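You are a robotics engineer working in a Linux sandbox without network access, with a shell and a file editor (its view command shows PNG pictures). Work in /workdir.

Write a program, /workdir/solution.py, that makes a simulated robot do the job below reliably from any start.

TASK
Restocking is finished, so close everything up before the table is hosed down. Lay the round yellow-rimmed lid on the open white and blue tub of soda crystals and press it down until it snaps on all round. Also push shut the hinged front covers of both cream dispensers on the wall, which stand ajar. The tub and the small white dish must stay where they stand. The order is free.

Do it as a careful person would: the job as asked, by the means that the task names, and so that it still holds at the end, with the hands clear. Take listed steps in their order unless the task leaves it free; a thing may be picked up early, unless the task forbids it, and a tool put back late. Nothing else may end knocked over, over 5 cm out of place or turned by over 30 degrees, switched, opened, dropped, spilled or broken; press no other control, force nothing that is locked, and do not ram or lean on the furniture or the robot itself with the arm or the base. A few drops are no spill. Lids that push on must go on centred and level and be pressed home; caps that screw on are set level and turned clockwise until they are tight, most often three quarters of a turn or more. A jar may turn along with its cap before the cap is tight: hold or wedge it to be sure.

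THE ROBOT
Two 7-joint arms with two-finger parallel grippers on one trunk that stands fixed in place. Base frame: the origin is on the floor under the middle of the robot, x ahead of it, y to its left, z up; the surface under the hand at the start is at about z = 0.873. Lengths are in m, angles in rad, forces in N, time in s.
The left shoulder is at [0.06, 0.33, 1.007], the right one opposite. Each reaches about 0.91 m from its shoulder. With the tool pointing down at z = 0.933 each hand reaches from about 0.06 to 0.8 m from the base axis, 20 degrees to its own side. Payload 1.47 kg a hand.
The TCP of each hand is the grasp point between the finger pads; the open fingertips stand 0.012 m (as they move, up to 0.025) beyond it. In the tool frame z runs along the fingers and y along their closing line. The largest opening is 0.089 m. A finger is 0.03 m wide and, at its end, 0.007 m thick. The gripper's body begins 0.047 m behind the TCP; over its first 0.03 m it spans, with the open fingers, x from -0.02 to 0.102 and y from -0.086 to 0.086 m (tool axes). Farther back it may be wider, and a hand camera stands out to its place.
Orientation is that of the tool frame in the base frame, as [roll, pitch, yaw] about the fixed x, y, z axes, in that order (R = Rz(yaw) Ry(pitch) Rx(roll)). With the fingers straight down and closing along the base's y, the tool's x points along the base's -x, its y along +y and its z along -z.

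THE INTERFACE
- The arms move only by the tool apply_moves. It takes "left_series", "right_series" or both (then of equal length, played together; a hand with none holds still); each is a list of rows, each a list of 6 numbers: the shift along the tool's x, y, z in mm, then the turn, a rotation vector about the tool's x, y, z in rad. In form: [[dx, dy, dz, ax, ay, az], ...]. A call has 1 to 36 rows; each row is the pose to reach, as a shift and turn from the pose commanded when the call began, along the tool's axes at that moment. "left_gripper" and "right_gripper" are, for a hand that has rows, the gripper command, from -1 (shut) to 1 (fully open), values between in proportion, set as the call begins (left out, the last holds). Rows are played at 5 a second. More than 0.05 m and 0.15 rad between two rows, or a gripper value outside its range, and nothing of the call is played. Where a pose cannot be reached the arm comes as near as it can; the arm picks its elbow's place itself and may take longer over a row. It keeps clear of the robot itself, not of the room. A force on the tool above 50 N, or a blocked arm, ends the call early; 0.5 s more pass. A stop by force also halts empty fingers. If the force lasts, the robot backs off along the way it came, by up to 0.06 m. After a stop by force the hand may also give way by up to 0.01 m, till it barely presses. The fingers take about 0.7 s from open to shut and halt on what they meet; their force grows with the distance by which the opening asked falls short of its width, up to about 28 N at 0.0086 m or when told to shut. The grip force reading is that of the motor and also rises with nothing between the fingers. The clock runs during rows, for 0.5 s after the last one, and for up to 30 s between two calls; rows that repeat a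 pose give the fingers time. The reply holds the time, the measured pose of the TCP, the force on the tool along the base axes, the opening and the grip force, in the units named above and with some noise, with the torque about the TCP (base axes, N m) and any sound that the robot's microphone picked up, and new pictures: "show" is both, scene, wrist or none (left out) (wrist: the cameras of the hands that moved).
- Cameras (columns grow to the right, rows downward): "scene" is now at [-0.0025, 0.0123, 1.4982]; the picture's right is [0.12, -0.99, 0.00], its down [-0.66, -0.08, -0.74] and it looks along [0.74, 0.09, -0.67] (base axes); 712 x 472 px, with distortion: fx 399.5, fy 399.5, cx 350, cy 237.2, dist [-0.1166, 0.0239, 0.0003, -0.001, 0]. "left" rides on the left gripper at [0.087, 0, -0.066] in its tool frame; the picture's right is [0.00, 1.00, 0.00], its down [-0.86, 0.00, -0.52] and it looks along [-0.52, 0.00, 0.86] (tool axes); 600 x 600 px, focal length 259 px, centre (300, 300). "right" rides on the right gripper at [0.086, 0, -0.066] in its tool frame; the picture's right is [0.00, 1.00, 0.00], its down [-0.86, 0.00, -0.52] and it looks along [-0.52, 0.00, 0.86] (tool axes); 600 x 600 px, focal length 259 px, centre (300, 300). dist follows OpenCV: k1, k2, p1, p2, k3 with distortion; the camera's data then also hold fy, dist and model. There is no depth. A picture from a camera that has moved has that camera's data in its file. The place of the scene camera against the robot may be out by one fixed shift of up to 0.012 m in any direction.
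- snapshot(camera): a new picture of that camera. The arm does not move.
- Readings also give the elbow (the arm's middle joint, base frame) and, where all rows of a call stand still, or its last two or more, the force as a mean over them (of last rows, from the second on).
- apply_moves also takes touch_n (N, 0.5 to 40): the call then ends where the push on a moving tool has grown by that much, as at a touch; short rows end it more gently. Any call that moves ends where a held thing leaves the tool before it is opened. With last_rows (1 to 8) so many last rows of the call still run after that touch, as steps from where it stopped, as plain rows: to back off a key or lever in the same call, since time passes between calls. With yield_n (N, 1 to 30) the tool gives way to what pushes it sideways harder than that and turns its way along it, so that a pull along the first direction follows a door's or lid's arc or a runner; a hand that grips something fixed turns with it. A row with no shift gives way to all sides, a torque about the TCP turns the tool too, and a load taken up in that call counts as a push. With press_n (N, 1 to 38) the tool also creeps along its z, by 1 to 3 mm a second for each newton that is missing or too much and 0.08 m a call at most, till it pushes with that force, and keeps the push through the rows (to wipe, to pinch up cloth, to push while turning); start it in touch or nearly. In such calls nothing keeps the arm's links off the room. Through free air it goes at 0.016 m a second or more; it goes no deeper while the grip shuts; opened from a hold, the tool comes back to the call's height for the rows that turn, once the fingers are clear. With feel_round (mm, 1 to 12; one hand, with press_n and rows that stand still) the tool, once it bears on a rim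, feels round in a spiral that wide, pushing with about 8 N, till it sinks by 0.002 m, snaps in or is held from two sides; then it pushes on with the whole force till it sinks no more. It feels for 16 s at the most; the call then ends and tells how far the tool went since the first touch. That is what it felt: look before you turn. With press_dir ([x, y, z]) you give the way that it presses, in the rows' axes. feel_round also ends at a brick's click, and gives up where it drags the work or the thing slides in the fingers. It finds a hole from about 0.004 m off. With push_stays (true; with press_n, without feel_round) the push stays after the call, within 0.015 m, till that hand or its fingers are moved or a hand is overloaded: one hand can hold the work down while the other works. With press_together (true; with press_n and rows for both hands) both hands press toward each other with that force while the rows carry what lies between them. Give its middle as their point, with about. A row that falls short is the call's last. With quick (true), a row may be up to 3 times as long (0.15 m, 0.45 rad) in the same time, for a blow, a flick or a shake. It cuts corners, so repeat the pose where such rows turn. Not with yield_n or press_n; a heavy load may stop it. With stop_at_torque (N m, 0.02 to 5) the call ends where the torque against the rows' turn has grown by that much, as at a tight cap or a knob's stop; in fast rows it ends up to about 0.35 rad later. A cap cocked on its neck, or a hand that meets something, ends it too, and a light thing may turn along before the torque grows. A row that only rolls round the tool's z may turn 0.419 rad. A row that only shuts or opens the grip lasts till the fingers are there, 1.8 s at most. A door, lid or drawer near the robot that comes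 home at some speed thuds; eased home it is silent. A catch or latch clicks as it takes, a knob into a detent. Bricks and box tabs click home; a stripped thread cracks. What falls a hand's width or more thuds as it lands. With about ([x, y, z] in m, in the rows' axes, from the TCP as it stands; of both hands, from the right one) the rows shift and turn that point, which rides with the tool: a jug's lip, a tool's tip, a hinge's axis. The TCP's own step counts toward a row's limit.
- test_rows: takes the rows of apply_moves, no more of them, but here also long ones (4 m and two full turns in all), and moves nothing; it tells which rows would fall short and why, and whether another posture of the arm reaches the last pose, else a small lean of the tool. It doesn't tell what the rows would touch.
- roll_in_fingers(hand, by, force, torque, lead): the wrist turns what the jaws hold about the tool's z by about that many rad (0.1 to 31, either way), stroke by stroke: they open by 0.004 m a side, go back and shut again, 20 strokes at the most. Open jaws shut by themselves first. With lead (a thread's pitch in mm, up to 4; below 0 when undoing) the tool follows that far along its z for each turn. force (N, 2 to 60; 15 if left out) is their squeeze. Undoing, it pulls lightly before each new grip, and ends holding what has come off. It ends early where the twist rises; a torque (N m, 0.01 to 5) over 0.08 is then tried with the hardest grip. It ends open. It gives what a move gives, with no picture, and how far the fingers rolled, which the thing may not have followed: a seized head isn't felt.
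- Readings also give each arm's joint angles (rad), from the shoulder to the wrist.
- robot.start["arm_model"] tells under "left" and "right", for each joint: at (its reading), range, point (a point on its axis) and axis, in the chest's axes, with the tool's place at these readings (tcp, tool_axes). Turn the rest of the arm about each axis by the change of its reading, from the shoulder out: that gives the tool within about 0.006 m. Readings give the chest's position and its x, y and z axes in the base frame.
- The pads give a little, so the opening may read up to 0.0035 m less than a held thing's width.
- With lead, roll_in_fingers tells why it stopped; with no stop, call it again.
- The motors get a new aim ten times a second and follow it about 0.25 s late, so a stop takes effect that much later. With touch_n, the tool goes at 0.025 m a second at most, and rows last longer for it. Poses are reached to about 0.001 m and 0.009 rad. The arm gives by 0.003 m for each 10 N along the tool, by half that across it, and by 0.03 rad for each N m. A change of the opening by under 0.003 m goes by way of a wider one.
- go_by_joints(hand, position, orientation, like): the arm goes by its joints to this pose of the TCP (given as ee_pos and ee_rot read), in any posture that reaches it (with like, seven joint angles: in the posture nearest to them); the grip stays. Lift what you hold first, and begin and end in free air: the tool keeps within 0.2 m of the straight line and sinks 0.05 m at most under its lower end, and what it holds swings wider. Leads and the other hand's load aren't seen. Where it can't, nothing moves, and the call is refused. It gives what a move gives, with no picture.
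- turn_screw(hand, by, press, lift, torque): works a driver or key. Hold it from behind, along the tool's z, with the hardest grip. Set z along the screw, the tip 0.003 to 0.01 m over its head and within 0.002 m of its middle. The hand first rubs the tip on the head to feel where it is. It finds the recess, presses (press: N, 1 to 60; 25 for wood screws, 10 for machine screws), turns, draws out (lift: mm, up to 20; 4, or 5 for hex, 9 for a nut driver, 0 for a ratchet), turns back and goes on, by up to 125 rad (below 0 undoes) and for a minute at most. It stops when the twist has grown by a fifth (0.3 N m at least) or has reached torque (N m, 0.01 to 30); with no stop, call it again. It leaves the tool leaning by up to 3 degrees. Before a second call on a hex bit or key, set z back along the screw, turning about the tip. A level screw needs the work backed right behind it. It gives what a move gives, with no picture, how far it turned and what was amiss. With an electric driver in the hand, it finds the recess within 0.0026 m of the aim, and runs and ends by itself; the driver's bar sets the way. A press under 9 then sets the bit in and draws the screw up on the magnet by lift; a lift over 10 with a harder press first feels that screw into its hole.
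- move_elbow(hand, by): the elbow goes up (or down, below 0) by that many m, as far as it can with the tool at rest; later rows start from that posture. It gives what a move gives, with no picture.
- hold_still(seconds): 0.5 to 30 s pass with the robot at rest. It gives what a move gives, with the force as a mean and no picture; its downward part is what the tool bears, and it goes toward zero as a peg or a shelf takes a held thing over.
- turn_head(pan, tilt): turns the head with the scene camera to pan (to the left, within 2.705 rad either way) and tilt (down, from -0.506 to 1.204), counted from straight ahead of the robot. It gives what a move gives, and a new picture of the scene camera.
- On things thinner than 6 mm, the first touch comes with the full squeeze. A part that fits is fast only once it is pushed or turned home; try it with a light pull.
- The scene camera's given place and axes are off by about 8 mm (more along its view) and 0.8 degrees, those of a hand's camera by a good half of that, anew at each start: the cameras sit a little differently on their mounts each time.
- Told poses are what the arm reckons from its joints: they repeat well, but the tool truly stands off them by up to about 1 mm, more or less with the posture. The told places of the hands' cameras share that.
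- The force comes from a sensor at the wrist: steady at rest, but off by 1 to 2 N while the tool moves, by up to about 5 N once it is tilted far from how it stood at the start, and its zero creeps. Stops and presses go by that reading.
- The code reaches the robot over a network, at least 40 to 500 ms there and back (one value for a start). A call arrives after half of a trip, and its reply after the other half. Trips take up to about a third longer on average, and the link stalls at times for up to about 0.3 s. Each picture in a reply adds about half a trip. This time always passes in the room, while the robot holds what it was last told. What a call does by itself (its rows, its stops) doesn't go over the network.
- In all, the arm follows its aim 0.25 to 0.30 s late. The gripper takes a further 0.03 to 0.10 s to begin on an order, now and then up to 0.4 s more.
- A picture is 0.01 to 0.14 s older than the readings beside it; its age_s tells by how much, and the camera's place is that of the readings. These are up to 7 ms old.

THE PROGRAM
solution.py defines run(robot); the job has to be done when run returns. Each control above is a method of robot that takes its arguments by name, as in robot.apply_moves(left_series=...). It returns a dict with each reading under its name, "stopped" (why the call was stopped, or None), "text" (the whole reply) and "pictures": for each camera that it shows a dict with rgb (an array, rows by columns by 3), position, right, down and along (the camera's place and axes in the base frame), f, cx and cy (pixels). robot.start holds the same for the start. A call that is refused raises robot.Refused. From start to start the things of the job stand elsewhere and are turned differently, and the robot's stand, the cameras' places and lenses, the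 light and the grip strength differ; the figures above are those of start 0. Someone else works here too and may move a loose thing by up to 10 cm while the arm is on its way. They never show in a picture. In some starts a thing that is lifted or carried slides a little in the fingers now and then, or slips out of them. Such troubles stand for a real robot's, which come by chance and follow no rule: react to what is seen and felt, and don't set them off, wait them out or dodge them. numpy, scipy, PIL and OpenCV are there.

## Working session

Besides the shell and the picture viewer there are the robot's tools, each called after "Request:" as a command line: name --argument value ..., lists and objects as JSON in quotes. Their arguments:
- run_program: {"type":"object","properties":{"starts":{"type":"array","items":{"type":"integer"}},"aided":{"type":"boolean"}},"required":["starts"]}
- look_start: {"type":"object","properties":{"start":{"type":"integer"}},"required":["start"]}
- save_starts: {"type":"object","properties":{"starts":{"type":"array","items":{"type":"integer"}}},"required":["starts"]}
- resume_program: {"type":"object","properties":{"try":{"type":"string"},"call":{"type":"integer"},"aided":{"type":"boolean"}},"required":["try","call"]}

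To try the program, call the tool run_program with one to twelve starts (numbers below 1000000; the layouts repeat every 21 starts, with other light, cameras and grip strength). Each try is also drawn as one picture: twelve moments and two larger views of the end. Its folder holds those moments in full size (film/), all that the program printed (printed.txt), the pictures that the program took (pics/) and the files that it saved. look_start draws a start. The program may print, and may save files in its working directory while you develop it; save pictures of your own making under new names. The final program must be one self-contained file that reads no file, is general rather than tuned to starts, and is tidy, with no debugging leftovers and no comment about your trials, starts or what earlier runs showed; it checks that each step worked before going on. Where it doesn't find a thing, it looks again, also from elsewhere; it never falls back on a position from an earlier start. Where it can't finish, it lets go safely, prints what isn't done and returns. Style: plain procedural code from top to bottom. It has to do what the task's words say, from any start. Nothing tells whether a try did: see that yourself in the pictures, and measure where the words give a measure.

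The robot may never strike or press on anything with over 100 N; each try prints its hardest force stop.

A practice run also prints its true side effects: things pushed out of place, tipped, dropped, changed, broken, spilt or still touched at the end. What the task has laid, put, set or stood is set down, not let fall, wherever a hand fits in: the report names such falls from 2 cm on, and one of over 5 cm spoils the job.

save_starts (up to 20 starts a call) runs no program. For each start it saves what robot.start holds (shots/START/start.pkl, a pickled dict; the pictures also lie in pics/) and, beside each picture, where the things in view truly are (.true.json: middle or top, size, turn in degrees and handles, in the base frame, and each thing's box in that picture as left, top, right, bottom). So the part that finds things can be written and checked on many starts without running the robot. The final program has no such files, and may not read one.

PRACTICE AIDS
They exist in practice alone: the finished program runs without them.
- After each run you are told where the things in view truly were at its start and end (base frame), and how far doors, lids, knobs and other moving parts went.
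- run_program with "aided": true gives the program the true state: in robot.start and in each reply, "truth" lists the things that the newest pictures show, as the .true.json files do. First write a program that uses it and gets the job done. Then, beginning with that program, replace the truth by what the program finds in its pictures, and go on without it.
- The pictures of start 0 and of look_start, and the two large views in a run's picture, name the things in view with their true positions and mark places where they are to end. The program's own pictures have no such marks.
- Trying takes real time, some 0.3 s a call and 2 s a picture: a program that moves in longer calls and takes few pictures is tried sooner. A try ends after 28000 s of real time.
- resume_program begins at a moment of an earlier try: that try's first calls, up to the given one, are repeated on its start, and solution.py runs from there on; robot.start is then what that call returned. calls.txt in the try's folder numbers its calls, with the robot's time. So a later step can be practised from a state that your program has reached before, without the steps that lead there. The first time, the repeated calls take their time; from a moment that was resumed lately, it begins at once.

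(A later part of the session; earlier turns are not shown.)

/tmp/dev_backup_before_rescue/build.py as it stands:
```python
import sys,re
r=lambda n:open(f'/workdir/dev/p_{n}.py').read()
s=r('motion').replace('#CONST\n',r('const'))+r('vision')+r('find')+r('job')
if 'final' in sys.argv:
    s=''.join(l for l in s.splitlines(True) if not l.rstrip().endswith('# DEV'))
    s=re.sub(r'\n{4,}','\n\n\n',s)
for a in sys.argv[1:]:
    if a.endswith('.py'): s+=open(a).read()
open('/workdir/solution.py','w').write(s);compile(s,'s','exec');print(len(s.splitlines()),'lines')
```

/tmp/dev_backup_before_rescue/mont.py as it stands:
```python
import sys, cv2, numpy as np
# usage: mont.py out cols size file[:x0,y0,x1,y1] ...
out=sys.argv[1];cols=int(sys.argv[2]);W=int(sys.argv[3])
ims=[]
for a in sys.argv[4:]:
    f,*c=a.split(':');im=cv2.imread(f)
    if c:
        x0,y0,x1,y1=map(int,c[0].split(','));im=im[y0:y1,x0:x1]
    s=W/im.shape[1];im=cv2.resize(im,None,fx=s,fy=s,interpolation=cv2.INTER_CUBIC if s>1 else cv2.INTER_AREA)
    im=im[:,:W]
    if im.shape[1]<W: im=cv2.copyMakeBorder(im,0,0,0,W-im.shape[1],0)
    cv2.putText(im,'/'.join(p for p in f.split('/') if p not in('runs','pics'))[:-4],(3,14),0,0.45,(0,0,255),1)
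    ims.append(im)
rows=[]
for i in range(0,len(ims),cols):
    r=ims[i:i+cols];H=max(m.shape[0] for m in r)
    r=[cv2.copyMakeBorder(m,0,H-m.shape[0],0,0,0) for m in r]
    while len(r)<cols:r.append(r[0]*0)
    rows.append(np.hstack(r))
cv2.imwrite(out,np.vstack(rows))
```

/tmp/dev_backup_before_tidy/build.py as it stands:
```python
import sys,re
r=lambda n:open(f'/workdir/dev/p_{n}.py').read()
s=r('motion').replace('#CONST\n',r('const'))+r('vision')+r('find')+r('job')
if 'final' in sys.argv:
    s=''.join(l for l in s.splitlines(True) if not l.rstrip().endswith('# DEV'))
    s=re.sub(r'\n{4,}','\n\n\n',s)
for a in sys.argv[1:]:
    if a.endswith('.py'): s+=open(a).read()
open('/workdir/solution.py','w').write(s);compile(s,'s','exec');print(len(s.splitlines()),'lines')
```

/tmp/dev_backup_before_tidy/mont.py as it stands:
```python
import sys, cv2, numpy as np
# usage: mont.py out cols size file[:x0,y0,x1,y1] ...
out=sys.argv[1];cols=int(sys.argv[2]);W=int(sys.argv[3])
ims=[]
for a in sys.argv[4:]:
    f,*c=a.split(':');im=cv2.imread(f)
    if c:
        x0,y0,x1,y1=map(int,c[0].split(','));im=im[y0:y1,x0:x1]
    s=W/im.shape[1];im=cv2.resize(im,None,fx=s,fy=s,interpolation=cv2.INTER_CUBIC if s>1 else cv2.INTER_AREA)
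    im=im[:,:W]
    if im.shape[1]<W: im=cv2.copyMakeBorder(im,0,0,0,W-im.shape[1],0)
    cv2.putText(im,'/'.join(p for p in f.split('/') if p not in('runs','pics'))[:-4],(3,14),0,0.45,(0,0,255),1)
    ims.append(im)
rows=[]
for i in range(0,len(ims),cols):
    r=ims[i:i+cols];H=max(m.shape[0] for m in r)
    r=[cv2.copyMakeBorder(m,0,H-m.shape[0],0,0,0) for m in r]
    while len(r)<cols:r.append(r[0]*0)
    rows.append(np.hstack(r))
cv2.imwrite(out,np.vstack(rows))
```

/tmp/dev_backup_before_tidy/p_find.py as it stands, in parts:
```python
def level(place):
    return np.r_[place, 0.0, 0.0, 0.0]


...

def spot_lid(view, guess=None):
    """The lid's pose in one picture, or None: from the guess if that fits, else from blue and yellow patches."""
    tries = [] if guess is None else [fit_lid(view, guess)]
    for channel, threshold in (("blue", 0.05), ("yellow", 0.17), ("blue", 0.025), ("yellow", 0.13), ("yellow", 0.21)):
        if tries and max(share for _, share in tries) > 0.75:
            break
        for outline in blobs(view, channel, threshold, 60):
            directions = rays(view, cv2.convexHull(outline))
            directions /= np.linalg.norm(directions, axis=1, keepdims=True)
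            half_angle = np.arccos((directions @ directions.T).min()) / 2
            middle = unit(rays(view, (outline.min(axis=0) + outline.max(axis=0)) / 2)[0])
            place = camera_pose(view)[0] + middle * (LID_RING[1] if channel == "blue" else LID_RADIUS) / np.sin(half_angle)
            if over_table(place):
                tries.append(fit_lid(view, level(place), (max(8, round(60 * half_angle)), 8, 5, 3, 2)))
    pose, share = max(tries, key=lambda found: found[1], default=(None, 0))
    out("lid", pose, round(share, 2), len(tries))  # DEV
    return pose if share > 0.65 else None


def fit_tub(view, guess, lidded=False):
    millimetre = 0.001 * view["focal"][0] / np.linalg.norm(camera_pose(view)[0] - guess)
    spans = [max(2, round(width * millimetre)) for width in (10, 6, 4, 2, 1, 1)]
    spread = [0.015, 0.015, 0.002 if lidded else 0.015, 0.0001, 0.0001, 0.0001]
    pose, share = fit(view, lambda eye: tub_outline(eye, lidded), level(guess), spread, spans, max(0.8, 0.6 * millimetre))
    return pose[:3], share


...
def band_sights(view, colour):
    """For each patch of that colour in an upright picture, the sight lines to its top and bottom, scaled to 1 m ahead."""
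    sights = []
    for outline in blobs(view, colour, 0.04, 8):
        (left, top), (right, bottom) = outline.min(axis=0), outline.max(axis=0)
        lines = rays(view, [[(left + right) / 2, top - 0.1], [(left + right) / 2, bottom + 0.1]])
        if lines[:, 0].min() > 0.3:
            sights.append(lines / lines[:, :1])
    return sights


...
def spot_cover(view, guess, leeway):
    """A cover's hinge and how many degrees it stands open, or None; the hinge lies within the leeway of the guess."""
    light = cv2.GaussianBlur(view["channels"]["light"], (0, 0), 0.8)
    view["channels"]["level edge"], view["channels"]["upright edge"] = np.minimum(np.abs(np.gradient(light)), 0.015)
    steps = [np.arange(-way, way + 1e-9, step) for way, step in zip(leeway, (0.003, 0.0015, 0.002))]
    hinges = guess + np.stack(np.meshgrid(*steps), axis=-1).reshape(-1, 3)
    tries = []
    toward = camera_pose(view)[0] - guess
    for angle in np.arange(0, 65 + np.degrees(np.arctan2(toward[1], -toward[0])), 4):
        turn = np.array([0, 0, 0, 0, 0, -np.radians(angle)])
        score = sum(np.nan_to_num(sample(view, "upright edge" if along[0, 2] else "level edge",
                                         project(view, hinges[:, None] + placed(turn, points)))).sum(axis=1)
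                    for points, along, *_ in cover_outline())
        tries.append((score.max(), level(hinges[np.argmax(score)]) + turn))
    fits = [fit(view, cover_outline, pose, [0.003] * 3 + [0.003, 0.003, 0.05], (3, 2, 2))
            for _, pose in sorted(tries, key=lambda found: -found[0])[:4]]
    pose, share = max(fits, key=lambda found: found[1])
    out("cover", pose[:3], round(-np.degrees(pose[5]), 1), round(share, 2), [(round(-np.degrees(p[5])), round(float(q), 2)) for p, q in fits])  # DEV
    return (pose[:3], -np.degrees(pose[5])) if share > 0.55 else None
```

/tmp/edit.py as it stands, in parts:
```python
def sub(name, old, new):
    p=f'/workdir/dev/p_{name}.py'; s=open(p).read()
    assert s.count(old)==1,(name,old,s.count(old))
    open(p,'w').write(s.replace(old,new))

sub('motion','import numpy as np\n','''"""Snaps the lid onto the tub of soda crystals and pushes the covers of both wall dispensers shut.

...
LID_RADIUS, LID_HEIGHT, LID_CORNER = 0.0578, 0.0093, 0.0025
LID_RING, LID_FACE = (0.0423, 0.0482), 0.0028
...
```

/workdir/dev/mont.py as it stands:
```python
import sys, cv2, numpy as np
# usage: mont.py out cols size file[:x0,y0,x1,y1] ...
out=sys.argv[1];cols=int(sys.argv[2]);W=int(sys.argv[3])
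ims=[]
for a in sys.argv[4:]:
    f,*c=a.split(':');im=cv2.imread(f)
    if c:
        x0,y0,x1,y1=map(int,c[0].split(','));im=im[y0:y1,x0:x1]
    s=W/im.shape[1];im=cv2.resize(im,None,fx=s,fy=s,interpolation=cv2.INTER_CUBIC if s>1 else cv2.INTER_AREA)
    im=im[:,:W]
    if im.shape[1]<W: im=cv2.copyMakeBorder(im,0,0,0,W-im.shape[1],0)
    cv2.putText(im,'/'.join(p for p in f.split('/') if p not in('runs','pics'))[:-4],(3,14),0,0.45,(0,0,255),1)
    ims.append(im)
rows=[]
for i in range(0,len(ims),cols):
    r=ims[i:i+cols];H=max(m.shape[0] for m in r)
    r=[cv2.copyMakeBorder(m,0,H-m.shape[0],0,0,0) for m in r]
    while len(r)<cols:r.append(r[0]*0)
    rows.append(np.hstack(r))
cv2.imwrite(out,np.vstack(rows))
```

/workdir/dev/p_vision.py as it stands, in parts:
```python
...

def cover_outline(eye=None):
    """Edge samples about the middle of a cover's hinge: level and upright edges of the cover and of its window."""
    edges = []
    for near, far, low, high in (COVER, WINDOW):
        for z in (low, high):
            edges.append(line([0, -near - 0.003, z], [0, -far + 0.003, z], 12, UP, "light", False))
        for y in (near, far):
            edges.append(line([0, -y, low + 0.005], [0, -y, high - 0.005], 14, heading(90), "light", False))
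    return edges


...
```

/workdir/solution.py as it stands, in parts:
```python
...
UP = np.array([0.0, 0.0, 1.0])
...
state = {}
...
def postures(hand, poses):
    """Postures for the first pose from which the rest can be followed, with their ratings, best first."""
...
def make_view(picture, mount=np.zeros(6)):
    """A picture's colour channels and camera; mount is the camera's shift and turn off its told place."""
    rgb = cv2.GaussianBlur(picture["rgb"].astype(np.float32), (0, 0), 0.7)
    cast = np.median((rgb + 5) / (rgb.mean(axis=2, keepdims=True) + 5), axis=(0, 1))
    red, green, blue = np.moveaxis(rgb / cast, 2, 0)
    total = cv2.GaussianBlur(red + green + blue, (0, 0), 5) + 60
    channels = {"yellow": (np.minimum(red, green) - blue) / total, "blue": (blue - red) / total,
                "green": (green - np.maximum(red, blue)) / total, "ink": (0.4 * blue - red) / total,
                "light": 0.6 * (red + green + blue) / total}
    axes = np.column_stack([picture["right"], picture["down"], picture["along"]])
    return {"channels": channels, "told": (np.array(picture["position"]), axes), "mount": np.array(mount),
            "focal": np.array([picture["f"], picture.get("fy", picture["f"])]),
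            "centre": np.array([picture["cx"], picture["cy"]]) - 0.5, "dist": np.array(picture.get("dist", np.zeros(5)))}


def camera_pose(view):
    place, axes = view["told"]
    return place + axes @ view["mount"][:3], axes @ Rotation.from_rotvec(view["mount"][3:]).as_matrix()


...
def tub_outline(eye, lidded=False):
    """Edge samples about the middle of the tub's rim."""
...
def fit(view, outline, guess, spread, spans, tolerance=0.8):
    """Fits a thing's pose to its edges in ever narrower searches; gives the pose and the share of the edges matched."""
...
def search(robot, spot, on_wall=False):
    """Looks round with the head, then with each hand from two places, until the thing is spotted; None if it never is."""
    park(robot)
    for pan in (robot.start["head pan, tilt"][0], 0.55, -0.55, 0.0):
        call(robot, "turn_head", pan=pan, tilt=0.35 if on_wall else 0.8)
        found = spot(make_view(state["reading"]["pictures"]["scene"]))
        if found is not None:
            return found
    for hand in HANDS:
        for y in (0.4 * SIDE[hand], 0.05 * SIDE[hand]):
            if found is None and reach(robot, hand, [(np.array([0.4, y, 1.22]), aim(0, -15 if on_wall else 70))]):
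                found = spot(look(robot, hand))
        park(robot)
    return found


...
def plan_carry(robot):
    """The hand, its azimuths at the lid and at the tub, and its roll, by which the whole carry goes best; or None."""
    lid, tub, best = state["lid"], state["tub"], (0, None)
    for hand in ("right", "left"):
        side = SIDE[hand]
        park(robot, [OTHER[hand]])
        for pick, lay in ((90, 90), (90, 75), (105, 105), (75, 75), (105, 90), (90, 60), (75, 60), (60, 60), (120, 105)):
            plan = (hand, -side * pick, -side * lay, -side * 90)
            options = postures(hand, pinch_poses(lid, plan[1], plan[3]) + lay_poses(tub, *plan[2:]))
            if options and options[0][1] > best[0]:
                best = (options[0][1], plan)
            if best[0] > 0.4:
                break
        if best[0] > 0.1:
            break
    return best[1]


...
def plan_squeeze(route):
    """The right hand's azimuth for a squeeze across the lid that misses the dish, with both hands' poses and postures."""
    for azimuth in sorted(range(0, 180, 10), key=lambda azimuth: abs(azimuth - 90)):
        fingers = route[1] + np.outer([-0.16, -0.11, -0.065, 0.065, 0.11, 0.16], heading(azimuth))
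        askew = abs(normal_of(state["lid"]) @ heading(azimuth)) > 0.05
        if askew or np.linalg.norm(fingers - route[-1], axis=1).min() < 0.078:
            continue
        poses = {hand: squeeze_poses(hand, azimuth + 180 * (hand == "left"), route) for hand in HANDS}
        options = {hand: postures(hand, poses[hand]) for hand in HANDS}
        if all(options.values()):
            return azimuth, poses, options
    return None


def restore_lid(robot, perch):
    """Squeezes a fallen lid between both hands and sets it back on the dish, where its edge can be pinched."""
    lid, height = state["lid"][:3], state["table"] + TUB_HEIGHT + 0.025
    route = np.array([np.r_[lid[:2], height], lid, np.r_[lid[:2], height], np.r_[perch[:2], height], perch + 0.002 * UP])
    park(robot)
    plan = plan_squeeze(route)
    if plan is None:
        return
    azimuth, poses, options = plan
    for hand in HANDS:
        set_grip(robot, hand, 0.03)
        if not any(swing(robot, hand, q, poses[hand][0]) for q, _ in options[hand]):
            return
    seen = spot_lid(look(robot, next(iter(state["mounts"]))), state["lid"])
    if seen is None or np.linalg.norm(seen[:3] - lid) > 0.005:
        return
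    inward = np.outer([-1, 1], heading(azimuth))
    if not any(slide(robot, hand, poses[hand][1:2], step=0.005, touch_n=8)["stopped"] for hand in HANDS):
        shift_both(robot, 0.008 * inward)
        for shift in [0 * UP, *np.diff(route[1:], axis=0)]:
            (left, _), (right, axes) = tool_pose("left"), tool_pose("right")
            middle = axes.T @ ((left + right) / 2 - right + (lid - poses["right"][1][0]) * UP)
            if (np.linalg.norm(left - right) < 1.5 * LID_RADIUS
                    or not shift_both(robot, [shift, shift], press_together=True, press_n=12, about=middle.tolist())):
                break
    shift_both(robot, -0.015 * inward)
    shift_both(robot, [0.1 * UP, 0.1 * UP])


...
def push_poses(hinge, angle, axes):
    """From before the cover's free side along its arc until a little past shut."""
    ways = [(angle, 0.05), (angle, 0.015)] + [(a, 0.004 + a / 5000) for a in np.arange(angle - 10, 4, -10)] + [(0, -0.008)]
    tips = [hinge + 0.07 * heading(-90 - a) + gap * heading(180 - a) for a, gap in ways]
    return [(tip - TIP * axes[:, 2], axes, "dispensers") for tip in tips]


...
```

```bash
cd /workdir && cat > /tmp/edit2.py <<'EOF'
exec(open('/tmp/edit.py').read().split("sub('motion','import")[0])
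sub('vision','''            "centre": np.array([picture["cx"], picture["cy"]]) - 0.5, "dist": np.array(picture.get("dist", np.zeros(5)))}
''','''            "centre": np.array([picture["cx"], picture["cy"]]) - 0.5,
            "dist": np.array(picture.get("dist", np.zeros(5)))}
''')
sub('find' if 'def spot_lid' in open('/workdir/dev/p_find.py').read() else 'vision','''            place = camera_pose(view)[0] + middle * (LID_RING[1] if channel == "blue" else LID_RADIUS) / np.sin(half_angle)
''','''            radius = LID_RING[1] if channel == "blue" else LID_RADIUS
            place = camera_pose(view)[0] + middle * radius / np.sin(half_angle)
''')
sub('find','''    pose, share = fit(view, lambda eye: tub_outline(eye, lidded), level(guess), spread, spans, max(0.8, 0.6 * millimetre))
''','''    tolerance = max(0.8, 0.6 * millimetre)
    pose, share = fit(view, lambda eye: tub_outline(eye, lidded), level(guess), spread, spans, tolerance)
''')
sub('find','''in an upright picture, the sight lines to its top and bottom, scaled to 1 m ahead.''','''in an upright picture, the sight lines to its top and bottom, to 1 m ahead.''')
sub('job','''until the thing is spotted; None if it never is.''','''until the thing is spotted; else None.''')
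sub('job','''    lid, tub, best = state["lid"], state["tub"], (0, None)
''','''    lid, tub, best = state["lid"], state["tub"], (0, None)
    azimuths = ((90, 90), (90, 75), (105, 105), (75, 75), (105, 90), (90, 60), (75, 60), (60, 60), (120, 105))
''')
sub('job','''        for pick, lay in ((90, 90), (90, 75), (105, 105), (75, 75), (105, 90), (90, 60), (75, 60), (60, 60), (120, 105)):
''','''        for pick, lay in azimuths:
''')
sub('job','''that misses the dish, with both hands' poses and postures.''','''that misses the dish, with the poses and postures.''')
sub('job','''    route = np.array([np.r_[lid[:2], height], lid, np.r_[lid[:2], height], np.r_[perch[:2], height], perch + 0.002 * UP])
''','''    over_lid, over_perch = np.r_[lid[:2], height], np.r_[perch[:2], height]
    route = np.array([over_lid, lid, over_lid, over_perch, perch + 0.002 * UP])
''')
sub('job','''    ways = [(angle, 0.05), (angle, 0.015)] + [(a, 0.004 + a / 5000) for a in np.arange(angle - 10, 4, -10)] + [(0, -0.008)]
''','''    arc = [(a, 0.004 + a / 5000) for a in np.arange(angle - 10, 4, -10)]
    ways = [(angle, 0.05), (angle, 0.015), *arc, (0, -0.008)]
''')
EOF
python /tmp/edit2.py && python dev/build.py final && awk 'length>120 {print FNR": "length": "$0}' solution.py; python - <<'EOF'
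import numpy as np
from scipy.spatial.transform import Rotation
g=(np.array([0,0,.072]),np.array([0,-1.,0]))
A=Rotation.random(random_state=1).as_matrix()
m,n=Rotation.from_rotvec([.07,0,0]).apply(g)@A.T
print(m-A@Rotation.from_rotvec([.07,0,0]).apply(g[0]),n-A@Rotation.from_rotvec([.07,0,0]).apply(g[1]))
import ast,collections
src=open('/workdir/solution.py').read();t=ast.parse(src)
loads=collections.Counter(n.id for n in ast.walk(t) if isinstance(n,ast.Name) and isinstance(n.ctx,ast.Load))
for n in t.body:
    if isinstance(n,ast.FunctionDef):
        if not loads[n.name]:print('unused fn',n.name)
        l={x.id for x in ast.walk(n) if isinstance(x,ast.Name) and isinstance(x.ctx,ast.Load)}
        s={x.id for x in ast.walk(n) if isinstance(x,ast.Name) and isinstance(x.ctx,ast.Store)}|{a.arg for a in n.args.args}
        if s-l-{'_'}:print(n.name,'unused',s-l)
    if isinstance(n,ast.Assign):
        for x in ast.walk(n.targets[0]):
            if isinstance(x,ast.Name) and not loads[x.id]:print('unused const',x.id)
EOF
python dev/build.py
```

```text
1032 lines
[0. 0. 0.] [0. 0. 0.]
cover_outline unused {'eye'}
unused fn run
1061 lines
```

```bash
cd /workdir && sed -i 's/def cover_outline(eye=None):/def cover_outline():/' dev/p_vision.py && sed -i 's/fit(view, cover_outline, pose/fit(view, lambda _: cover_outline(), pose/' dev/p_find.py && grep -n "cover_outline" dev/p_*.py && python dev/build.py
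```

```text
dev/p_find.py:144:                    for points, along, *_ in cover_outline())
dev/p_find.py:146:    fits = [fit(view, lambda _: cover_outline(), pose, [0.003] * 3 + [0.003, 0.003, 0.05], (3, 2, 2))
dev/p_vision.py:120:def cover_outline():
1061 lines
```

Request:
run_program --starts '[3990,3992,3993,3994,3995,3996,3997,3998,3999,4002,4007,4010]'

```text
start 3990: the program ran to its end; ended at 189 s after 92 calls; force stops 0; side effects: none; picture: runs/018_start3990/film.png
truly, at the start (base frame, m): sanitiser dispenser cover middle [0.825, 0.302, 1.247], turned to 45.0 degrees (shut 0.0, open 110.0); soda crystals tub middle [0.571, 0.32, 0.927], turned 66.0 degrees; soap dispenser cover middle [0.825, 0.412, 1.247], turned to 45.0 degrees (shut 0.0, open 110.0); lid middle [0.37, 0.15, 0.914], turned -90.0 degrees
truly, at the end (base frame, m): sanitiser dispenser cover middle [0.859, 0.288, 1.247], turned to -0.0 degrees (shut 0.0, open 110.0); soda crystals tub middle [0.573, 0.32, 0.927], turned 66.0 degrees; soap dispenser cover middle [0.859, 0.398, 1.247], turned to -0.0 degrees (shut 0.0, open 110.0); lid middle [0.573, 0.32, 0.979], turned -91.0 degrees; ramekin middle [0.37, 0.149, 0.894], turned -90.0 degrees
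truly, parts that move: sanitiser dispenser cover turns from 0 (shut) to 110 (open) degrees: 45 at the start, -0 to 45 on the way, -0 at the end; soap dispenser cover turns from 0 (shut) to 110 (open) degrees: 45 at the start, -0 to 45 on the way, -0 at the end; soap dispenser lever turns from 0 (shut) to 14 (open) degrees: -0 at the start, -0 to -0 on the way, -0 at the end; sanitiser dispenser lever turns from 0 (shut) to 14 (open) degrees: -0 at the start, -0 to -0 on the way, -0 at the end; swing spout turns from -50 (shut) to 50 (open) degrees: 0 at the start, 0 to 0 on the way, 0 at the end; spout tap turns from 0 (shut) to 90 (open) degrees: 0 at the start, 0 to 0 on the way, 0 at the end; cold supply tap turns from 0 (shut) to 90 (open) degrees: 0 at the start, 0 to 0 on the way, 0 at the end; spray trigger turns from 0 (shut) to 22 (open) degrees: -0 at the start, -0 to -0 on the way, -0 at the end
The lid is snapped on and both covers are shut.

start 3992: the program ran to its end; ended at 225 s after 93 calls; force stops 0; side effects: none; picture: runs/018_start3992/film.png
truly, at the start (base frame, m): sanitiser dispenser cover middle [0.825, 0.352, 1.247], turned to 45.0 degrees (shut 0.0, open 110.0); soda crystals tub middle [0.524, 0.42, 0.927], turned 7.0 degrees; soap dispenser cover middle [0.825, 0.462, 1.247], turned to 45.0 degrees (shut 0.0, open 110.0); lid middle [0.37, 0.2, 0.914], turned -90.0 degrees
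truly, at the end (base frame, m): sanitiser dispenser cover middle [0.859, 0.338, 1.247], turned to -0.0 degrees (shut 0.0, open 110.0); soda crystals tub middle [0.525, 0.421, 0.927], turned 7.0 degrees; soap dispenser cover middle [0.859, 0.448, 1.247], turned to -0.0 degrees (shut 0.0, open 110.0); lid middle [0.525, 0.421, 0.979], turned -89.0 degrees; ramekin middle [0.37, 0.2, 0.894], turned -90.0 degrees
truly, parts that move: sanitiser dispenser cover turns from 0 (shut) to 110 (open) degrees: 45 at the start, -0 to 45 on the way, -0 at the end; soap dispenser cover turns from 0 (shut) to 110 (open) degrees: 45 at the start, -0 to 45 on the way, -0 at the end; swing spout turns from -50 (shut) to 50 (open) degrees: 0 at the start, 0 to 0 on the way, 0 at the end; spout tap turns from 0 (shut) to 90 (open) degrees: 0 at the start, 0 to 0 on the way, 0 at the end; cold supply tap turns from 0 (shut) to 90 (open) degrees: 0 at the start, 0 to 0 on the way, 0 at the end; spray trigger turns from 0 (shut) to 22 (open) degrees: -0 at the start, -0 to -0 on the way, -0 at the end; spray gun turns from 0 (shut) to 24 (open) degrees: -0 at the start, -0 to -0 on the way, -0 at the end; soap dispenser lever turns from 0 (shut) to 14 (open) degrees: -0 at the start, -0 to -0 on the way, -0 at the end
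The lid is snapped on and both covers are shut.

start 3993: the program ran to its end; ended at 209 s after 97 calls; force stops 0; side effects: none; picture: runs/018_start3993/film.png
truly, at the start (base frame, m): sanitiser dispenser cover middle [0.825, 0.352, 1.247], turned to 45.0 degrees (shut 0.0, open 110.0); soda crystals tub middle [0.511, 0.409, 0.927], turned -86.0 degrees; soap dispenser cover middle [0.825, 0.462, 1.247], turned to 45.0 degrees (shut 0.0, open 110.0); lid middle [0.37, 0.2, 0.914], turned -90.0 degrees; ramekin middle [0.37, 0.2, 0.894], turned -90.0 degrees
truly, at the end (base frame, m): sanitiser dispenser cover middle [0.859, 0.338, 1.247], turned to -0.0 degrees (shut 0.0, open 110.0); soda crystals tub middle [0.513, 0.409, 0.927], turned -87.0 degrees; soap dispenser cover middle [0.859, 0.448, 1.247], turned to -0.0 degrees (shut 0.0, open 110.0); lid middle [0.513, 0.409, 0.979], turned -90.0 degrees; ramekin middle [0.37, 0.2, 0.894], turned -90.0 degrees
truly, parts that move: sanitiser dispenser cover turns from 0 (shut) to 110 (open) degrees: 45 at the start, -0 to 45 on the way, -0 at the end; soap dispenser cover turns from 0 (shut) to 110 (open) degrees: 45 at the start, -0 to 45 on the way, -0 at the end; swing spout turns from -50 (shut) to 50 (open) degrees: 0 at the start, 0 to 0 on the way, 0 at the end; spout tap turns from 0 (shut) to 90 (open) degrees: 0 at the start, 0 to 0 on the way, 0 at the end; cold supply tap turns from 0 (shut) to 90 (open) degrees: 0 at the start, 0 to 0 on the way, 0 at the end; spray trigger turns from 0 (shut) to 22 (open) degrees: -0 at the start, -0 to -0 on the way, -0 at the end; spray gun turns from 0 (shut) to 24 (open) degrees: -0 at the start, -0 to -0 on the way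, -0 at the end; soap dispenser lever turns from 0 (shut) to 14 (open) degrees: -0 at the start, -0 to -0 on the way, -0 at the end
The lid is snapped on and both covers are shut.

start 3994: the program ran to its end; ended at 216 s after 101 calls; force stops 0; side effects: none; picture: runs/018_start3994/film.png
truly, at the start (base frame, m): sanitiser dispenser cover middle [0.825, 0.302, 1.247], turned to 45.0 degrees (shut 0.0, open 110.0); soda crystals tub middle [0.329, 0.446, 0.927], turned 170.0 degrees; soap dispenser cover middle [0.825, 0.412, 1.247], turned to 45.0 degrees (shut 0.0, open 110.0); lid middle [0.37, 0.15, 0.914], turned -90.0 degrees
truly, at the end (base frame, m): sanitiser dispenser cover middle [0.859, 0.288, 1.247], turned to -0.0 degrees (shut 0.0, open 110.0); soda crystals tub middle [0.332, 0.447, 0.927], turned 170.0 degrees; soap dispenser cover middle [0.859, 0.398, 1.247], turned to -0.0 degrees (shut 0.0, open 110.0); lid middle [0.332, 0.447, 0.979], turned -90.0 degrees; ramekin middle [0.37, 0.15, 0.894], turned -90.0 degrees
truly, parts that move: sanitiser dispenser cover turns from 0 (shut) to 110 (open) degrees: 45 at the start, -0 to 45 on the way, -0 at the end; soap dispenser cover turns from 0 (shut) to 110 (open) degrees: 45 at the start, -0 to 45 on the way, -0 at the end; swing spout turns from -50 (shut) to 50 (open) degrees: 0 at the start, 0 to 0 on the way, 0 at the end; spout tap turns from 0 (shut) to 90 (open) degrees: 0 at the start, 0 to 0 on the way, 0 at the end; spray trigger turns from 0 (shut) to 22 (open) degrees: -0 at the start, -0 to -0 on the way, -0 at the end; spray gun turns from 0 (shut) to 24 (open) degrees: -0 at the start, -0 to -0 on the way, -0 at the end; cold supply tap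 turns from 0 (shut) to 90 (open) degrees: 0 at the start, 0 to 0 on the way, 0 at the end; soap dispenser lever turns from 0 (shut) to 14 (open) degrees: -0 at the start, -0 to -0 on the way, -0 at the end
The lid is snapped on and both covers are shut.

start 3995: the program ran to its end; ended at 178 s after 84 calls; force stops 0; side effects: none; picture: runs/018_start3995/film.png
truly, at the start (base frame, m): sanitiser dispenser cover middle [0.825, -0.198, 1.247], turned to 45.0 degrees (shut 0.0, open 110.0); soda crystals tub middle [0.407, -0.045, 0.927], turned -1.0 degrees; soap dispenser cover middle [0.825, -0.088, 1.247], turned to 45.0 degrees (shut 0.0, open 110.0); swing spout middle [0.57, 0.283, 1.192], turned to 0.0 degrees (shut -50.0, open 50.0); spray gun middle [0.626, 0.283, 1.42], turned to -0.0 degrees (shut 0.0, open 24.0); lid middle [0.37, -0.35, 0.914], turned -90.0 degrees
truly, at the end (base frame, m): sanitiser dispenser cover middle [0.859, -0.212, 1.247], turned to -0.0 degrees (shut 0.0, open 110.0); soda crystals tub middle [0.409, -0.044, 0.927], turned -1.0 degrees; soap dispenser cover middle [0.859, -0.102, 1.247], turned to -0.0 degrees (shut 0.0, open 110.0); swing spout middle [0.57, 0.283, 1.192], turned to 0.0 degrees (shut -50.0, open 50.0); ramekin middle [0.37, -0.35, 0.894], turned -90.0 degrees; spray gun middle [0.626, 0.283, 1.42], turned to -0.0 degrees (shut 0.0, open 24.0); spout tap middle [0.669, 0.283, 1.085], turned to 0.0 degrees (shut 0.0, open 90.0)
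truly, parts that move: sanitiser dispenser cover turns from 0 (shut) to 110 (open) degrees: 45 at the start, -0 to 45 on the way, -0 at the end; soap dispenser cover turns from 0 (shut) to 110 (open) degrees: 45 at the start, -0 to 45 on the way, -0 at the end; swing spout turns from -50 (shut) to 50 (open) degrees: 0 at the start, 0 to 0 on the way, 0 at the end; spray gun turns from 0 (shut) to 24 (open) degrees: -0 at the start, -0 to -0 on the way, -0 at the end; spout tap turns from 0 (shut) to 90 (open) degrees: 0 at the start, 0 to 0 on the way, 0 at the end; cold supply tap turns from 0 (shut) to 90 (open) degrees: 0 at the start, 0 to 0 on the way, 0 at the end; soap dispenser lever turns from 0 (shut) to 14 (open) degrees: -0 at the start, -0 to -0 on the way, -0 at the end; sanitiser dispenser lever turns from 0 (shut) to 14 (open) degrees: -0 at the start, -0 to -0 on the way, -0 at the end
The lid is snapped on and both covers are shut.

start 3996: the program ran to its end; ended at 212 s after 98 calls; force stops 0; side effects: none; picture: runs/018_start3996/film.png
truly, at the start (base frame, m): sanitiser dispenser cover middle [0.825, 0.302, 1.247], turned to 45.0 degrees (shut 0.0, open 110.0); soda crystals tub middle [0.419, 0.38, 0.927], turned -158.0 degrees; soap dispenser cover middle [0.825, 0.412, 1.247], turned to 45.0 degrees (shut 0.0, open 110.0); lid middle [0.37, 0.15, 0.914], turned -90.0 degrees; ramekin middle [0.37, 0.15, 0.894], turned -90.0 degrees
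truly, at the end (base frame, m): sanitiser dispenser cover middle [0.859, 0.288, 1.247], turned to -0.0 degrees (shut 0.0, open 110.0); soda crystals tub middle [0.423, 0.38, 0.927], turned -158.0 degrees; soap dispenser cover middle [0.859, 0.398, 1.247], turned to -0.0 degrees (shut 0.0, open 110.0); lid middle [0.423, 0.38, 0.979], turned -89.0 degrees; ramekin middle [0.37, 0.15, 0.894], turned -90.0 degrees
truly, parts that move: sanitiser dispenser cover turns from 0 (shut) to 110 (open) degrees: 45 at the start, -0 to 45 on the way, -0 at the end; soap dispenser cover turns from 0 (shut) to 110 (open) degrees: 45 at the start, -0 to 45 on the way, -0 at the end; swing spout turns from -50 (shut) to 50 (open) degrees: 0 at the start, 0 to 0 on the way, 0 at the end; spout tap turns from 0 (shut) to 90 (open) degrees: 0 at the start, 0 to 0 on the way, 0 at the end; spray trigger turns from 0 (shut) to 22 (open) degrees: -0 at the start, -0 to -0 on the way, -0 at the end; spray gun turns from 0 (shut) to 24 (open) degrees: -0 at the start, -0 to -0 on the way, -0 at the end; cold supply tap turns from 0 (shut) to 90 (open) degrees: 0 at the start, 0 to 0 on the way, 0 at the end; soap dispenser lever turns from 0 (shut) to 14 (open) degrees: -0 at the start, -0 to -0 on the way, -0 at the end
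The lid is snapped on and both covers are shut.

start 3997: the program ran to its end; ended at 191 s after 92 calls; force stops 0; side effects: none; picture: runs/018_start3997/film.png
truly, at the start (base frame, m): sanitiser dispenser cover middle [0.825, 0.302, 1.247], turned to 45.0 degrees (shut 0.0, open 110.0); soda crystals tub middle [0.613, 0.253, 0.927], turned -139.0 degrees; soap dispenser cover middle [0.825, 0.412, 1.247], turned to 45.0 degrees (shut 0.0, open 110.0); lid middle [0.37, 0.15, 0.914], turned -90.0 degrees
truly, at the end (base frame, m): sanitiser dispenser cover middle [0.859, 0.288, 1.247], turned to -0.0 degrees (shut 0.0, open 110.0); soda crystals tub middle [0.614, 0.252, 0.927], turned -139.0 degrees; soap dispenser cover middle [0.859, 0.398, 1.247], turned to -0.0 degrees (shut 0.0, open 110.0); ramekin middle [0.37, 0.149, 0.894], turned -90.0 degrees
truly, parts that move: sanitiser dispenser cover turns from 0 (shut) to 110 (open) degrees: 45 at the start, -0 to 45 on the way, -0 at the end; soap dispenser cover turns from 0 (shut) to 110 (open) degrees: 45 at the start, -0 to 45 on the way, -0 at the end; cold supply tap turns from 0 (shut) to 90 (open) degrees: 0 at the start, 0 to 0 on the way, 0 at the end; spout tap turns from 0 (shut) to 90 (open) degrees: 0 at the start, 0 to 0 on the way, 0 at the end; swing spout turns from -50 (shut) to 50 (open) degrees: 0 at the start, 0 to 0 on the way, 0 at the end; spray trigger turns from 0 (shut) to 22 (open) degrees: -0 at the start, -0 to -0 on the way, -0 at the end; spray gun turns from 0 (shut) to 24 (open) degrees: -0 at the start, -0 to -0 on the way, -0 at the end; soap dispenser lever turns from 0 (shut) to 14 (open) degrees: -0 at the start, -0 to -0 on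 the way, -0 at the end
The lid is snapped on and both covers are shut.

start 3998: the program ran to its end; ended at 214 s after 93 calls; force stops 0; side effects: none; picture: runs/018_start3998/film.png
truly, at the start (base frame, m): sanitiser dispenser cover middle [0.825, 0.302, 1.247], turned to 45.0 degrees (shut 0.0, open 110.0); soda crystals tub middle [0.616, 0.253, 0.927], turned -112.0 degrees; soap dispenser cover middle [0.825, 0.412, 1.247], turned to 45.0 degrees (shut 0.0, open 110.0); lid middle [0.37, 0.15, 0.914], turned -90.0 degrees
truly, at the end (base frame, m): sanitiser dispenser cover middle [0.859, 0.288, 1.247], turned to -0.0 degrees (shut 0.0, open 110.0); soda crystals tub middle [0.617, 0.253, 0.927], turned -112.0 degrees; soap dispenser cover middle [0.859, 0.398, 1.247], turned to -0.0 degrees (shut 0.0, open 110.0); ramekin middle [0.37, 0.15, 0.894], turned -90.0 degrees
truly, parts that move: sanitiser dispenser cover turns from 0 (shut) to 110 (open) degrees: 45 at the start, -0 to 45 on the way, -0 at the end; soap dispenser cover turns from 0 (shut) to 110 (open) degrees: 45 at the start, -0 to 45 on the way, -0 at the end; cold supply tap turns from 0 (shut) to 90 (open) degrees: 0 at the start, 0 to 0 on the way, 0 at the end; spout tap turns from 0 (shut) to 90 (open) degrees: 0 at the start, 0 to 0 on the way, 0 at the end; swing spout turns from -50 (shut) to 50 (open) degrees: 0 at the start, 0 to 0 on the way, 0 at the end; spray trigger turns from 0 (shut) to 22 (open) degrees: -0 at the start, -0 to -0 on the way, -0 at the end; spray gun turns from 0 (shut) to 24 (open) degrees: -0 at the start, -0 to -0 on the way, -0 at the end; soap dispenser lever turns from 0 (shut) to 14 (open) degrees: -0 at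 the start, -0 to -0 on the way, -0 at the end
The lid is snapped on and both covers are shut.

start 3999: the program ran to its end; ended at 204 s after 85 calls; force stops 0; side effects: none; picture: runs/018_start3999/film.png
truly, at the start (base frame, m): sanitiser dispenser cover middle [0.825, -0.098, 1.247], turned to 45.0 degrees (shut 0.0, open 110.0); soda crystals tub middle [0.472, 0.057, 0.927], turned 45.0 degrees; soap dispenser cover middle [0.825, 0.012, 1.247], turned to 45.0 degrees (shut 0.0, open 110.0); swing spout middle [0.57, 0.383, 1.192], turned to 0.0 degrees (shut -50.0, open 50.0); lid middle [0.37, -0.25, 0.914], turned -90.0 degrees; spray gun middle [0.626, 0.383, 1.42], turned to -0.0 degrees (shut 0.0, open 24.0)
truly, at the end (base frame, m): sanitiser dispenser cover middle [0.859, -0.112, 1.247], turned to -0.0 degrees (shut 0.0, open 110.0); soda crystals tub middle [0.473, 0.058, 0.927], turned 45.0 degrees; soap dispenser cover middle [0.859, -0.002, 1.247], turned to -0.0 degrees (shut 0.0, open 110.0); swing spout middle [0.57, 0.383, 1.192], turned to 0.0 degrees (shut -50.0, open 50.0); ramekin middle [0.37, -0.25, 0.894], turned -90.0 degrees; spray gun middle [0.626, 0.383, 1.42], turned to -0.0 degrees (shut 0.0, open 24.0); spout tap middle [0.669, 0.383, 1.085], turned to 0.0 degrees (shut 0.0, open 90.0)
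truly, parts that move: sanitiser dispenser cover turns from 0 (shut) to 110 (open) degrees: 45 at the start, -0 to 45 on the way, -0 at the end; soap dispenser cover turns from 0 (shut) to 110 (open) degrees: 45 at the start, -0 to 45 on the way, -0 at the end; swing spout turns from -50 (shut) to 50 (open) degrees: 0 at the start, 0 to 0 on the way, 0 at the end; spray gun turns from 0 (shut) to 24 (open) degrees: -0 at the start, -0 to -0 on the way, -0 at the end; spout tap turns from 0 (shut) to 90 (open) degrees: 0 at the start, 0 to 0 on the way, 0 at the end; cold supply tap turns from 0 (shut) to 90 (open) degrees: 0 at the start, 0 to 0 on the way, 0 at the end; spray trigger turns from 0 (shut) to 22 (open) degrees: -0 at the start, -0 to -0 on the way, -0 at the end; soap dispenser lever turns from 0 (shut) to 14 (open) degrees: -0 at the start, -0 to -0 on the way, -0 at the end
The lid is snapped on and both covers are shut.

start 4002: the program ran to its end; ended at 218 s after 99 calls; force stops 0; side effects: none; picture: runs/018_start4002/film.png
truly, at the start (base frame, m): sanitiser dispenser cover middle [0.825, 0.302, 1.247], turned to 45.0 degrees (shut 0.0, open 110.0); soda crystals tub middle [0.313, 0.45, 0.927], turned 9.0 degrees; soap dispenser cover middle [0.825, 0.412, 1.247], turned to 45.0 degrees (shut 0.0, open 110.0); lid middle [0.37, 0.15, 0.914], turned -90.0 degrees
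truly, at the end (base frame, m): sanitiser dispenser cover middle [0.859, 0.288, 1.247], turned to -0.0 degrees (shut 0.0, open 110.0); soda crystals tub middle [0.316, 0.45, 0.927], turned 9.0 degrees; soap dispenser cover middle [0.859, 0.398, 1.247], turned to -0.0 degrees (shut 0.0, open 110.0); lid middle [0.316, 0.45, 0.98], turned -91.0 degrees; ramekin middle [0.37, 0.15, 0.894], turned -90.0 degrees
truly, parts that move: sanitiser dispenser cover turns from 0 (shut) to 110 (open) degrees: 45 at the start, -0 to 45 on the way, -0 at the end; soap dispenser cover turns from 0 (shut) to 110 (open) degrees: 45 at the start, -0 to 45 on the way, -0 at the end; swing spout turns from -50 (shut) to 50 (open) degrees: 0 at the start, 0 to 0 on the way, 0 at the end; spray trigger turns from 0 (shut) to 22 (open) degrees: -0 at the start, -0 to -0 on the way, -0 at the end; spray gun turns from 0 (shut) to 24 (open) degrees: -0 at the start, -0 to -0 on the way, -0 at the end; spout tap turns from 0 (shut) to 90 (open) degrees: 0 at the start, 0 to 0 on the way, 0 at the end; cold supply tap turns from 0 (shut) to 90 (open) degrees: 0 at the start, 0 to 0 on the way, 0 at the end; soap dispenser lever turns from 0 (shut) to 14 (open) degrees: -0 at the start, -0 to -0 on the way, -0 at the end
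The lid is snapped on and both covers are shut.

start 4007: the program ran to its end; ended at 229 s after 105 calls; force stops 0; side effects: none; picture: runs/018_start4007/film.png
truly, at the start (base frame, m): sanitiser dispenser cover middle [0.825, 0.302, 1.247], turned to 45.0 degrees (shut 0.0, open 110.0); soda crystals tub middle [0.527, 0.449, 0.927], turned 94.0 degrees; soap dispenser cover middle [0.825, 0.412, 1.247], turned to 45.0 degrees (shut 0.0, open 110.0); lid middle [0.37, 0.15, 0.914], turned -90.0 degrees
truly, at the end (base frame, m): sanitiser dispenser cover middle [0.859, 0.288, 1.247], turned to -0.0 degrees (shut 0.0, open 110.0); soda crystals tub middle [0.529, 0.449, 0.927], turned 95.0 degrees; soap dispenser cover middle [0.859, 0.398, 1.247], turned to -0.0 degrees (shut 0.0, open 110.0); lid middle [0.529, 0.449, 0.979], turned -89.0 degrees; ramekin middle [0.37, 0.15, 0.894], turned -90.0 degrees
truly, parts that move: sanitiser dispenser cover turns from 0 (shut) to 110 (open) degrees: 45 at the start, -0 to 45 on the way, -0 at the end; soap dispenser cover turns from 0 (shut) to 110 (open) degrees: 45 at the start, -0 to 45 on the way, -0 at the end; cold supply tap turns from 0 (shut) to 90 (open) degrees: 0 at the start, 0 to 0 on the way, 0 at the end; spout tap turns from 0 (shut) to 90 (open) degrees: 0 at the start, 0 to 0 on the way, 0 at the end; swing spout turns from -50 (shut) to 50 (open) degrees: 0 at the start, 0 to 0 on the way, 0 at the end; spray trigger turns from 0 (shut) to 22 (open) degrees: -0 at the start, -0 to -0 on the way, -0 at the end; spray gun turns from 0 (shut) to 24 (open) degrees: -0 at the start, -0 to -0 on the way, -0 at the end; hot supply tap turns from 0 (shut) to 90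 (open) degrees: 0 at the start, 0 to 0 on the way, 0 at the end
The lid is snapped on and both covers are shut.

start 4010: the program ran to its end; ended at 223 s after 94 calls; force stops 0; side effects: none; picture: runs/018_start4010/film.png
truly, at the start (base frame, m): sanitiser dispenser cover middle [0.875, -0.148, 1.247], turned to 45.0 degrees (shut 0.0, open 110.0); soda crystals tub middle [0.454, -0.114, 0.927], turned -128.0 degrees; soap dispenser cover middle [0.875, -0.038, 1.247], turned to 45.0 degrees (shut 0.0, open 110.0); swing spout middle [0.62, 0.333, 1.192], turned to 0.0 degrees (shut -50.0, open 50.0); lid middle [0.42, -0.3, 0.914], turned -90.0 degrees; spray gun middle [0.676, 0.333, 1.42], turned to -0.0 degrees (shut 0.0, open 24.0)
truly, at the end (base frame, m): sanitiser dispenser cover middle [0.909, -0.162, 1.247], turned to -0.0 degrees (shut 0.0, open 110.0); soda crystals tub middle [0.456, -0.114, 0.927], turned -128.0 degrees; soap dispenser cover middle [0.909, -0.052, 1.247], turned to -0.0 degrees (shut 0.0, open 110.0); swing spout middle [0.62, 0.333, 1.192], turned to 0.0 degrees (shut -50.0, open 50.0); ramekin middle [0.42, -0.3, 0.894], turned -90.0 degrees; lid middle [0.456, -0.114, 0.979], turned -91.0 degrees
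truly, parts that move: sanitiser dispenser cover turns from 0 (shut) to 110 (open) degrees: 45 at the start, -0 to 45 on the way, -0 at the end; soap dispenser cover turns from 0 (shut) to 110 (open) degrees: 45 at the start, -0 to 45 on the way, -0 at the end; swing spout turns from -50 (shut) to 50 (open) degrees: 0 at the start, 0 to 0 on the way, 0 at the end; spray gun turns from 0 (shut) to 24 (open) degrees: -0 at the start, -0 to -0 on the way, -0 at the end; spray trigger turns from 0 (shut) to 22 (open) degrees: -0 at the start, -0 to -0 on the way, -0 at the end; spout tap turns from 0 (shut) to 90 (open) degrees: 0 at the start, 0 to 0 on the way, 0 at the end; cold supply tap turns from 0 (shut) to 90 (open) degrees: 0 at the start, 0 to 0 on the way, 0 at the end; soap dispenser lever turns from 0 (shut) to 14 (open) degrees: -0 at the start, -0 to -0 on the way, -0 at the end
The lid is snapped on and both covers are shut.
```

```bash
cd /workdir && cp solution.py dev/solution_v018.py && python dev/sm.py 018 | cut -c1-420; python dev/mont.py /tmp/end018.png 4 420 $(for d in runs/018_*; do ls $d/film/*.png | tail -1; done)
```

```text
3990 calr0.3 plan0.7(right,90,90,90)) held(1,2,71|0.63) call0.4 insp(0.9,-0.1,-0.9,t0.5|0.88) !snap press26T insp(0.7,-0.2,-2.3,t0.4|0.88) cov40|0.80 !thud cov1|0.83 cov48|0.76 !thud cov-0|0.86
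3992 calr0.4 plan0.7(right,90,90,90)) held(-0,1,73|0.83) call0.4 insp(0.8,-0.9,-0.4,t0.7|0.83) !snap press26T insp(0.9,-0.1,-1.5,t0.7|0.88) cov44|0.75 !thud cov-0|0.84 cov47|0.80 cov-1|0.88
3993 calr0.2 plan0.7(right,90,90,90)) held(-0,-0,72|0.82) held(-0,-0,72|0.79) call0.3 insp(0.2,-1.1,-0.7,t0.2|0.88) !snap press26T insp(0.1,-0.5,-1.4,t0.2|0.88) cov36|0.83 !thud cov1|0.85 cov49|0.88 !thud cov-1|0.93
3994 calr0.3 plan0.7(right,90,90,90)) held(0,2,71|0.62) held(0,2,71|0.62) call0.2 insp(0.8,-0.1,2.1,t3.8|0.63) insp(0.0,-0.8,-0.1,t0.3|0.64) !snap press26T insp(0.1,-0.7,-1.4,t0.2|0.66) cov35|0.84 !thud cov-0|0.90 cov48|0.82 !thud cov-1|0.90
3995 calr0.2 plan0.7(right,90,90,90)) held(-1,1,73|0.85) insp(-0.4,-0.6,0.7,t0.1|0.65) !snap press26T insp(-0.2,-0.5,-0.6,t0.2|0.63) cov40|0.72 !thud cov1|0.93 cov48|0.79 !thud cov-1|0.93
3996 calr0.3 plan0.7(right,90,90,90)) held(0,4,71|0.73) call0.5 insp(-0.3,-1.0,-1.1,t0.2|0.66) !snap press26T insp(-0.1,-1.0,-2.7,t0.2|0.62) cov37|0.81 !thud cov3|0.86 cov49|0.82 !thud cov-0|0.88
3997 calr0.2 plan0.8(right,90,90,90)) held(-0,-0,71|0.83) call0.7 insp(0.1,-0.8,-1.5,t0.3|0.73) !snap press26T insp(0.1,-0.9,-2.8,t0.2|0.70) cov36|0.78 !thud cov1|0.95 cov49|0.83 !thud cov-0|0.88
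3998 calr0.2 plan0.7(right,90,90,90)) held(1,2,72|0.79) held(1,3,72|0.78) call0.7 insp(0.3,-1.3,-1.5,t0.1|0.80) !snap press26T insp(0.0,-1.5,-2.8,t0.1|0.78) cov44|0.76 !thud cov3|0.92 cov49|0.82 !thud cov-1|0.90
3999 calr0.3 plan0.7(right,90,90,90)) held(0,1,72|0.83) insp(-0.1,-0.3,0.0,t0.1|0.77) !snap press26T insp(0.0,-0.5,-1.2,t0.1|0.75) cov38|0.86 !thud cov0|0.86 cov48|0.87 !thud cov-0|0.97
4002 calr0.2 plan0.7(right,90,90,90)) held(1,0,71|0.83) call0.5 insp(0.0,-0.7,0.0,t0.5|0.88) !snap press26T insp(0.1,-0.4,0.6,t0.5|0.88) cov44|0.82 !thud cov-0|0.86 cov48|0.79 !thud cov-0|0.91
4007 calr0.1 plan0.7(right,90,90,90)) held(0,4,73|0.82) held(0,4,72|0.80) call0.2 insp(0.3,0.8,2.8,t2.4|0.95) insp(-0.1,-0.6,0.3,t0.3|0.92) !snap press26T insp(0.1,-0.3,-1.0,t0.3|0.93) cov36|0.75 !thud cov0|0.91 cov49|0.87 !thud cov-1|0.82
4010 calr0.3 plan0.7(right,90,90,90)) held(-1,1,72|0.85) held(0,-1,71|0.83) insp(-0.4,0.0,2.9,t2.7|0.94) insp(-0.1,-0.4,0.6,t0.2|0.91) !snap press26T insp(-0.2,-0.4,-0.5,t0.2|0.91) cov38|0.78 !thud cov0|0.91 cov48|0.81 !thud cov-0|0.92
```

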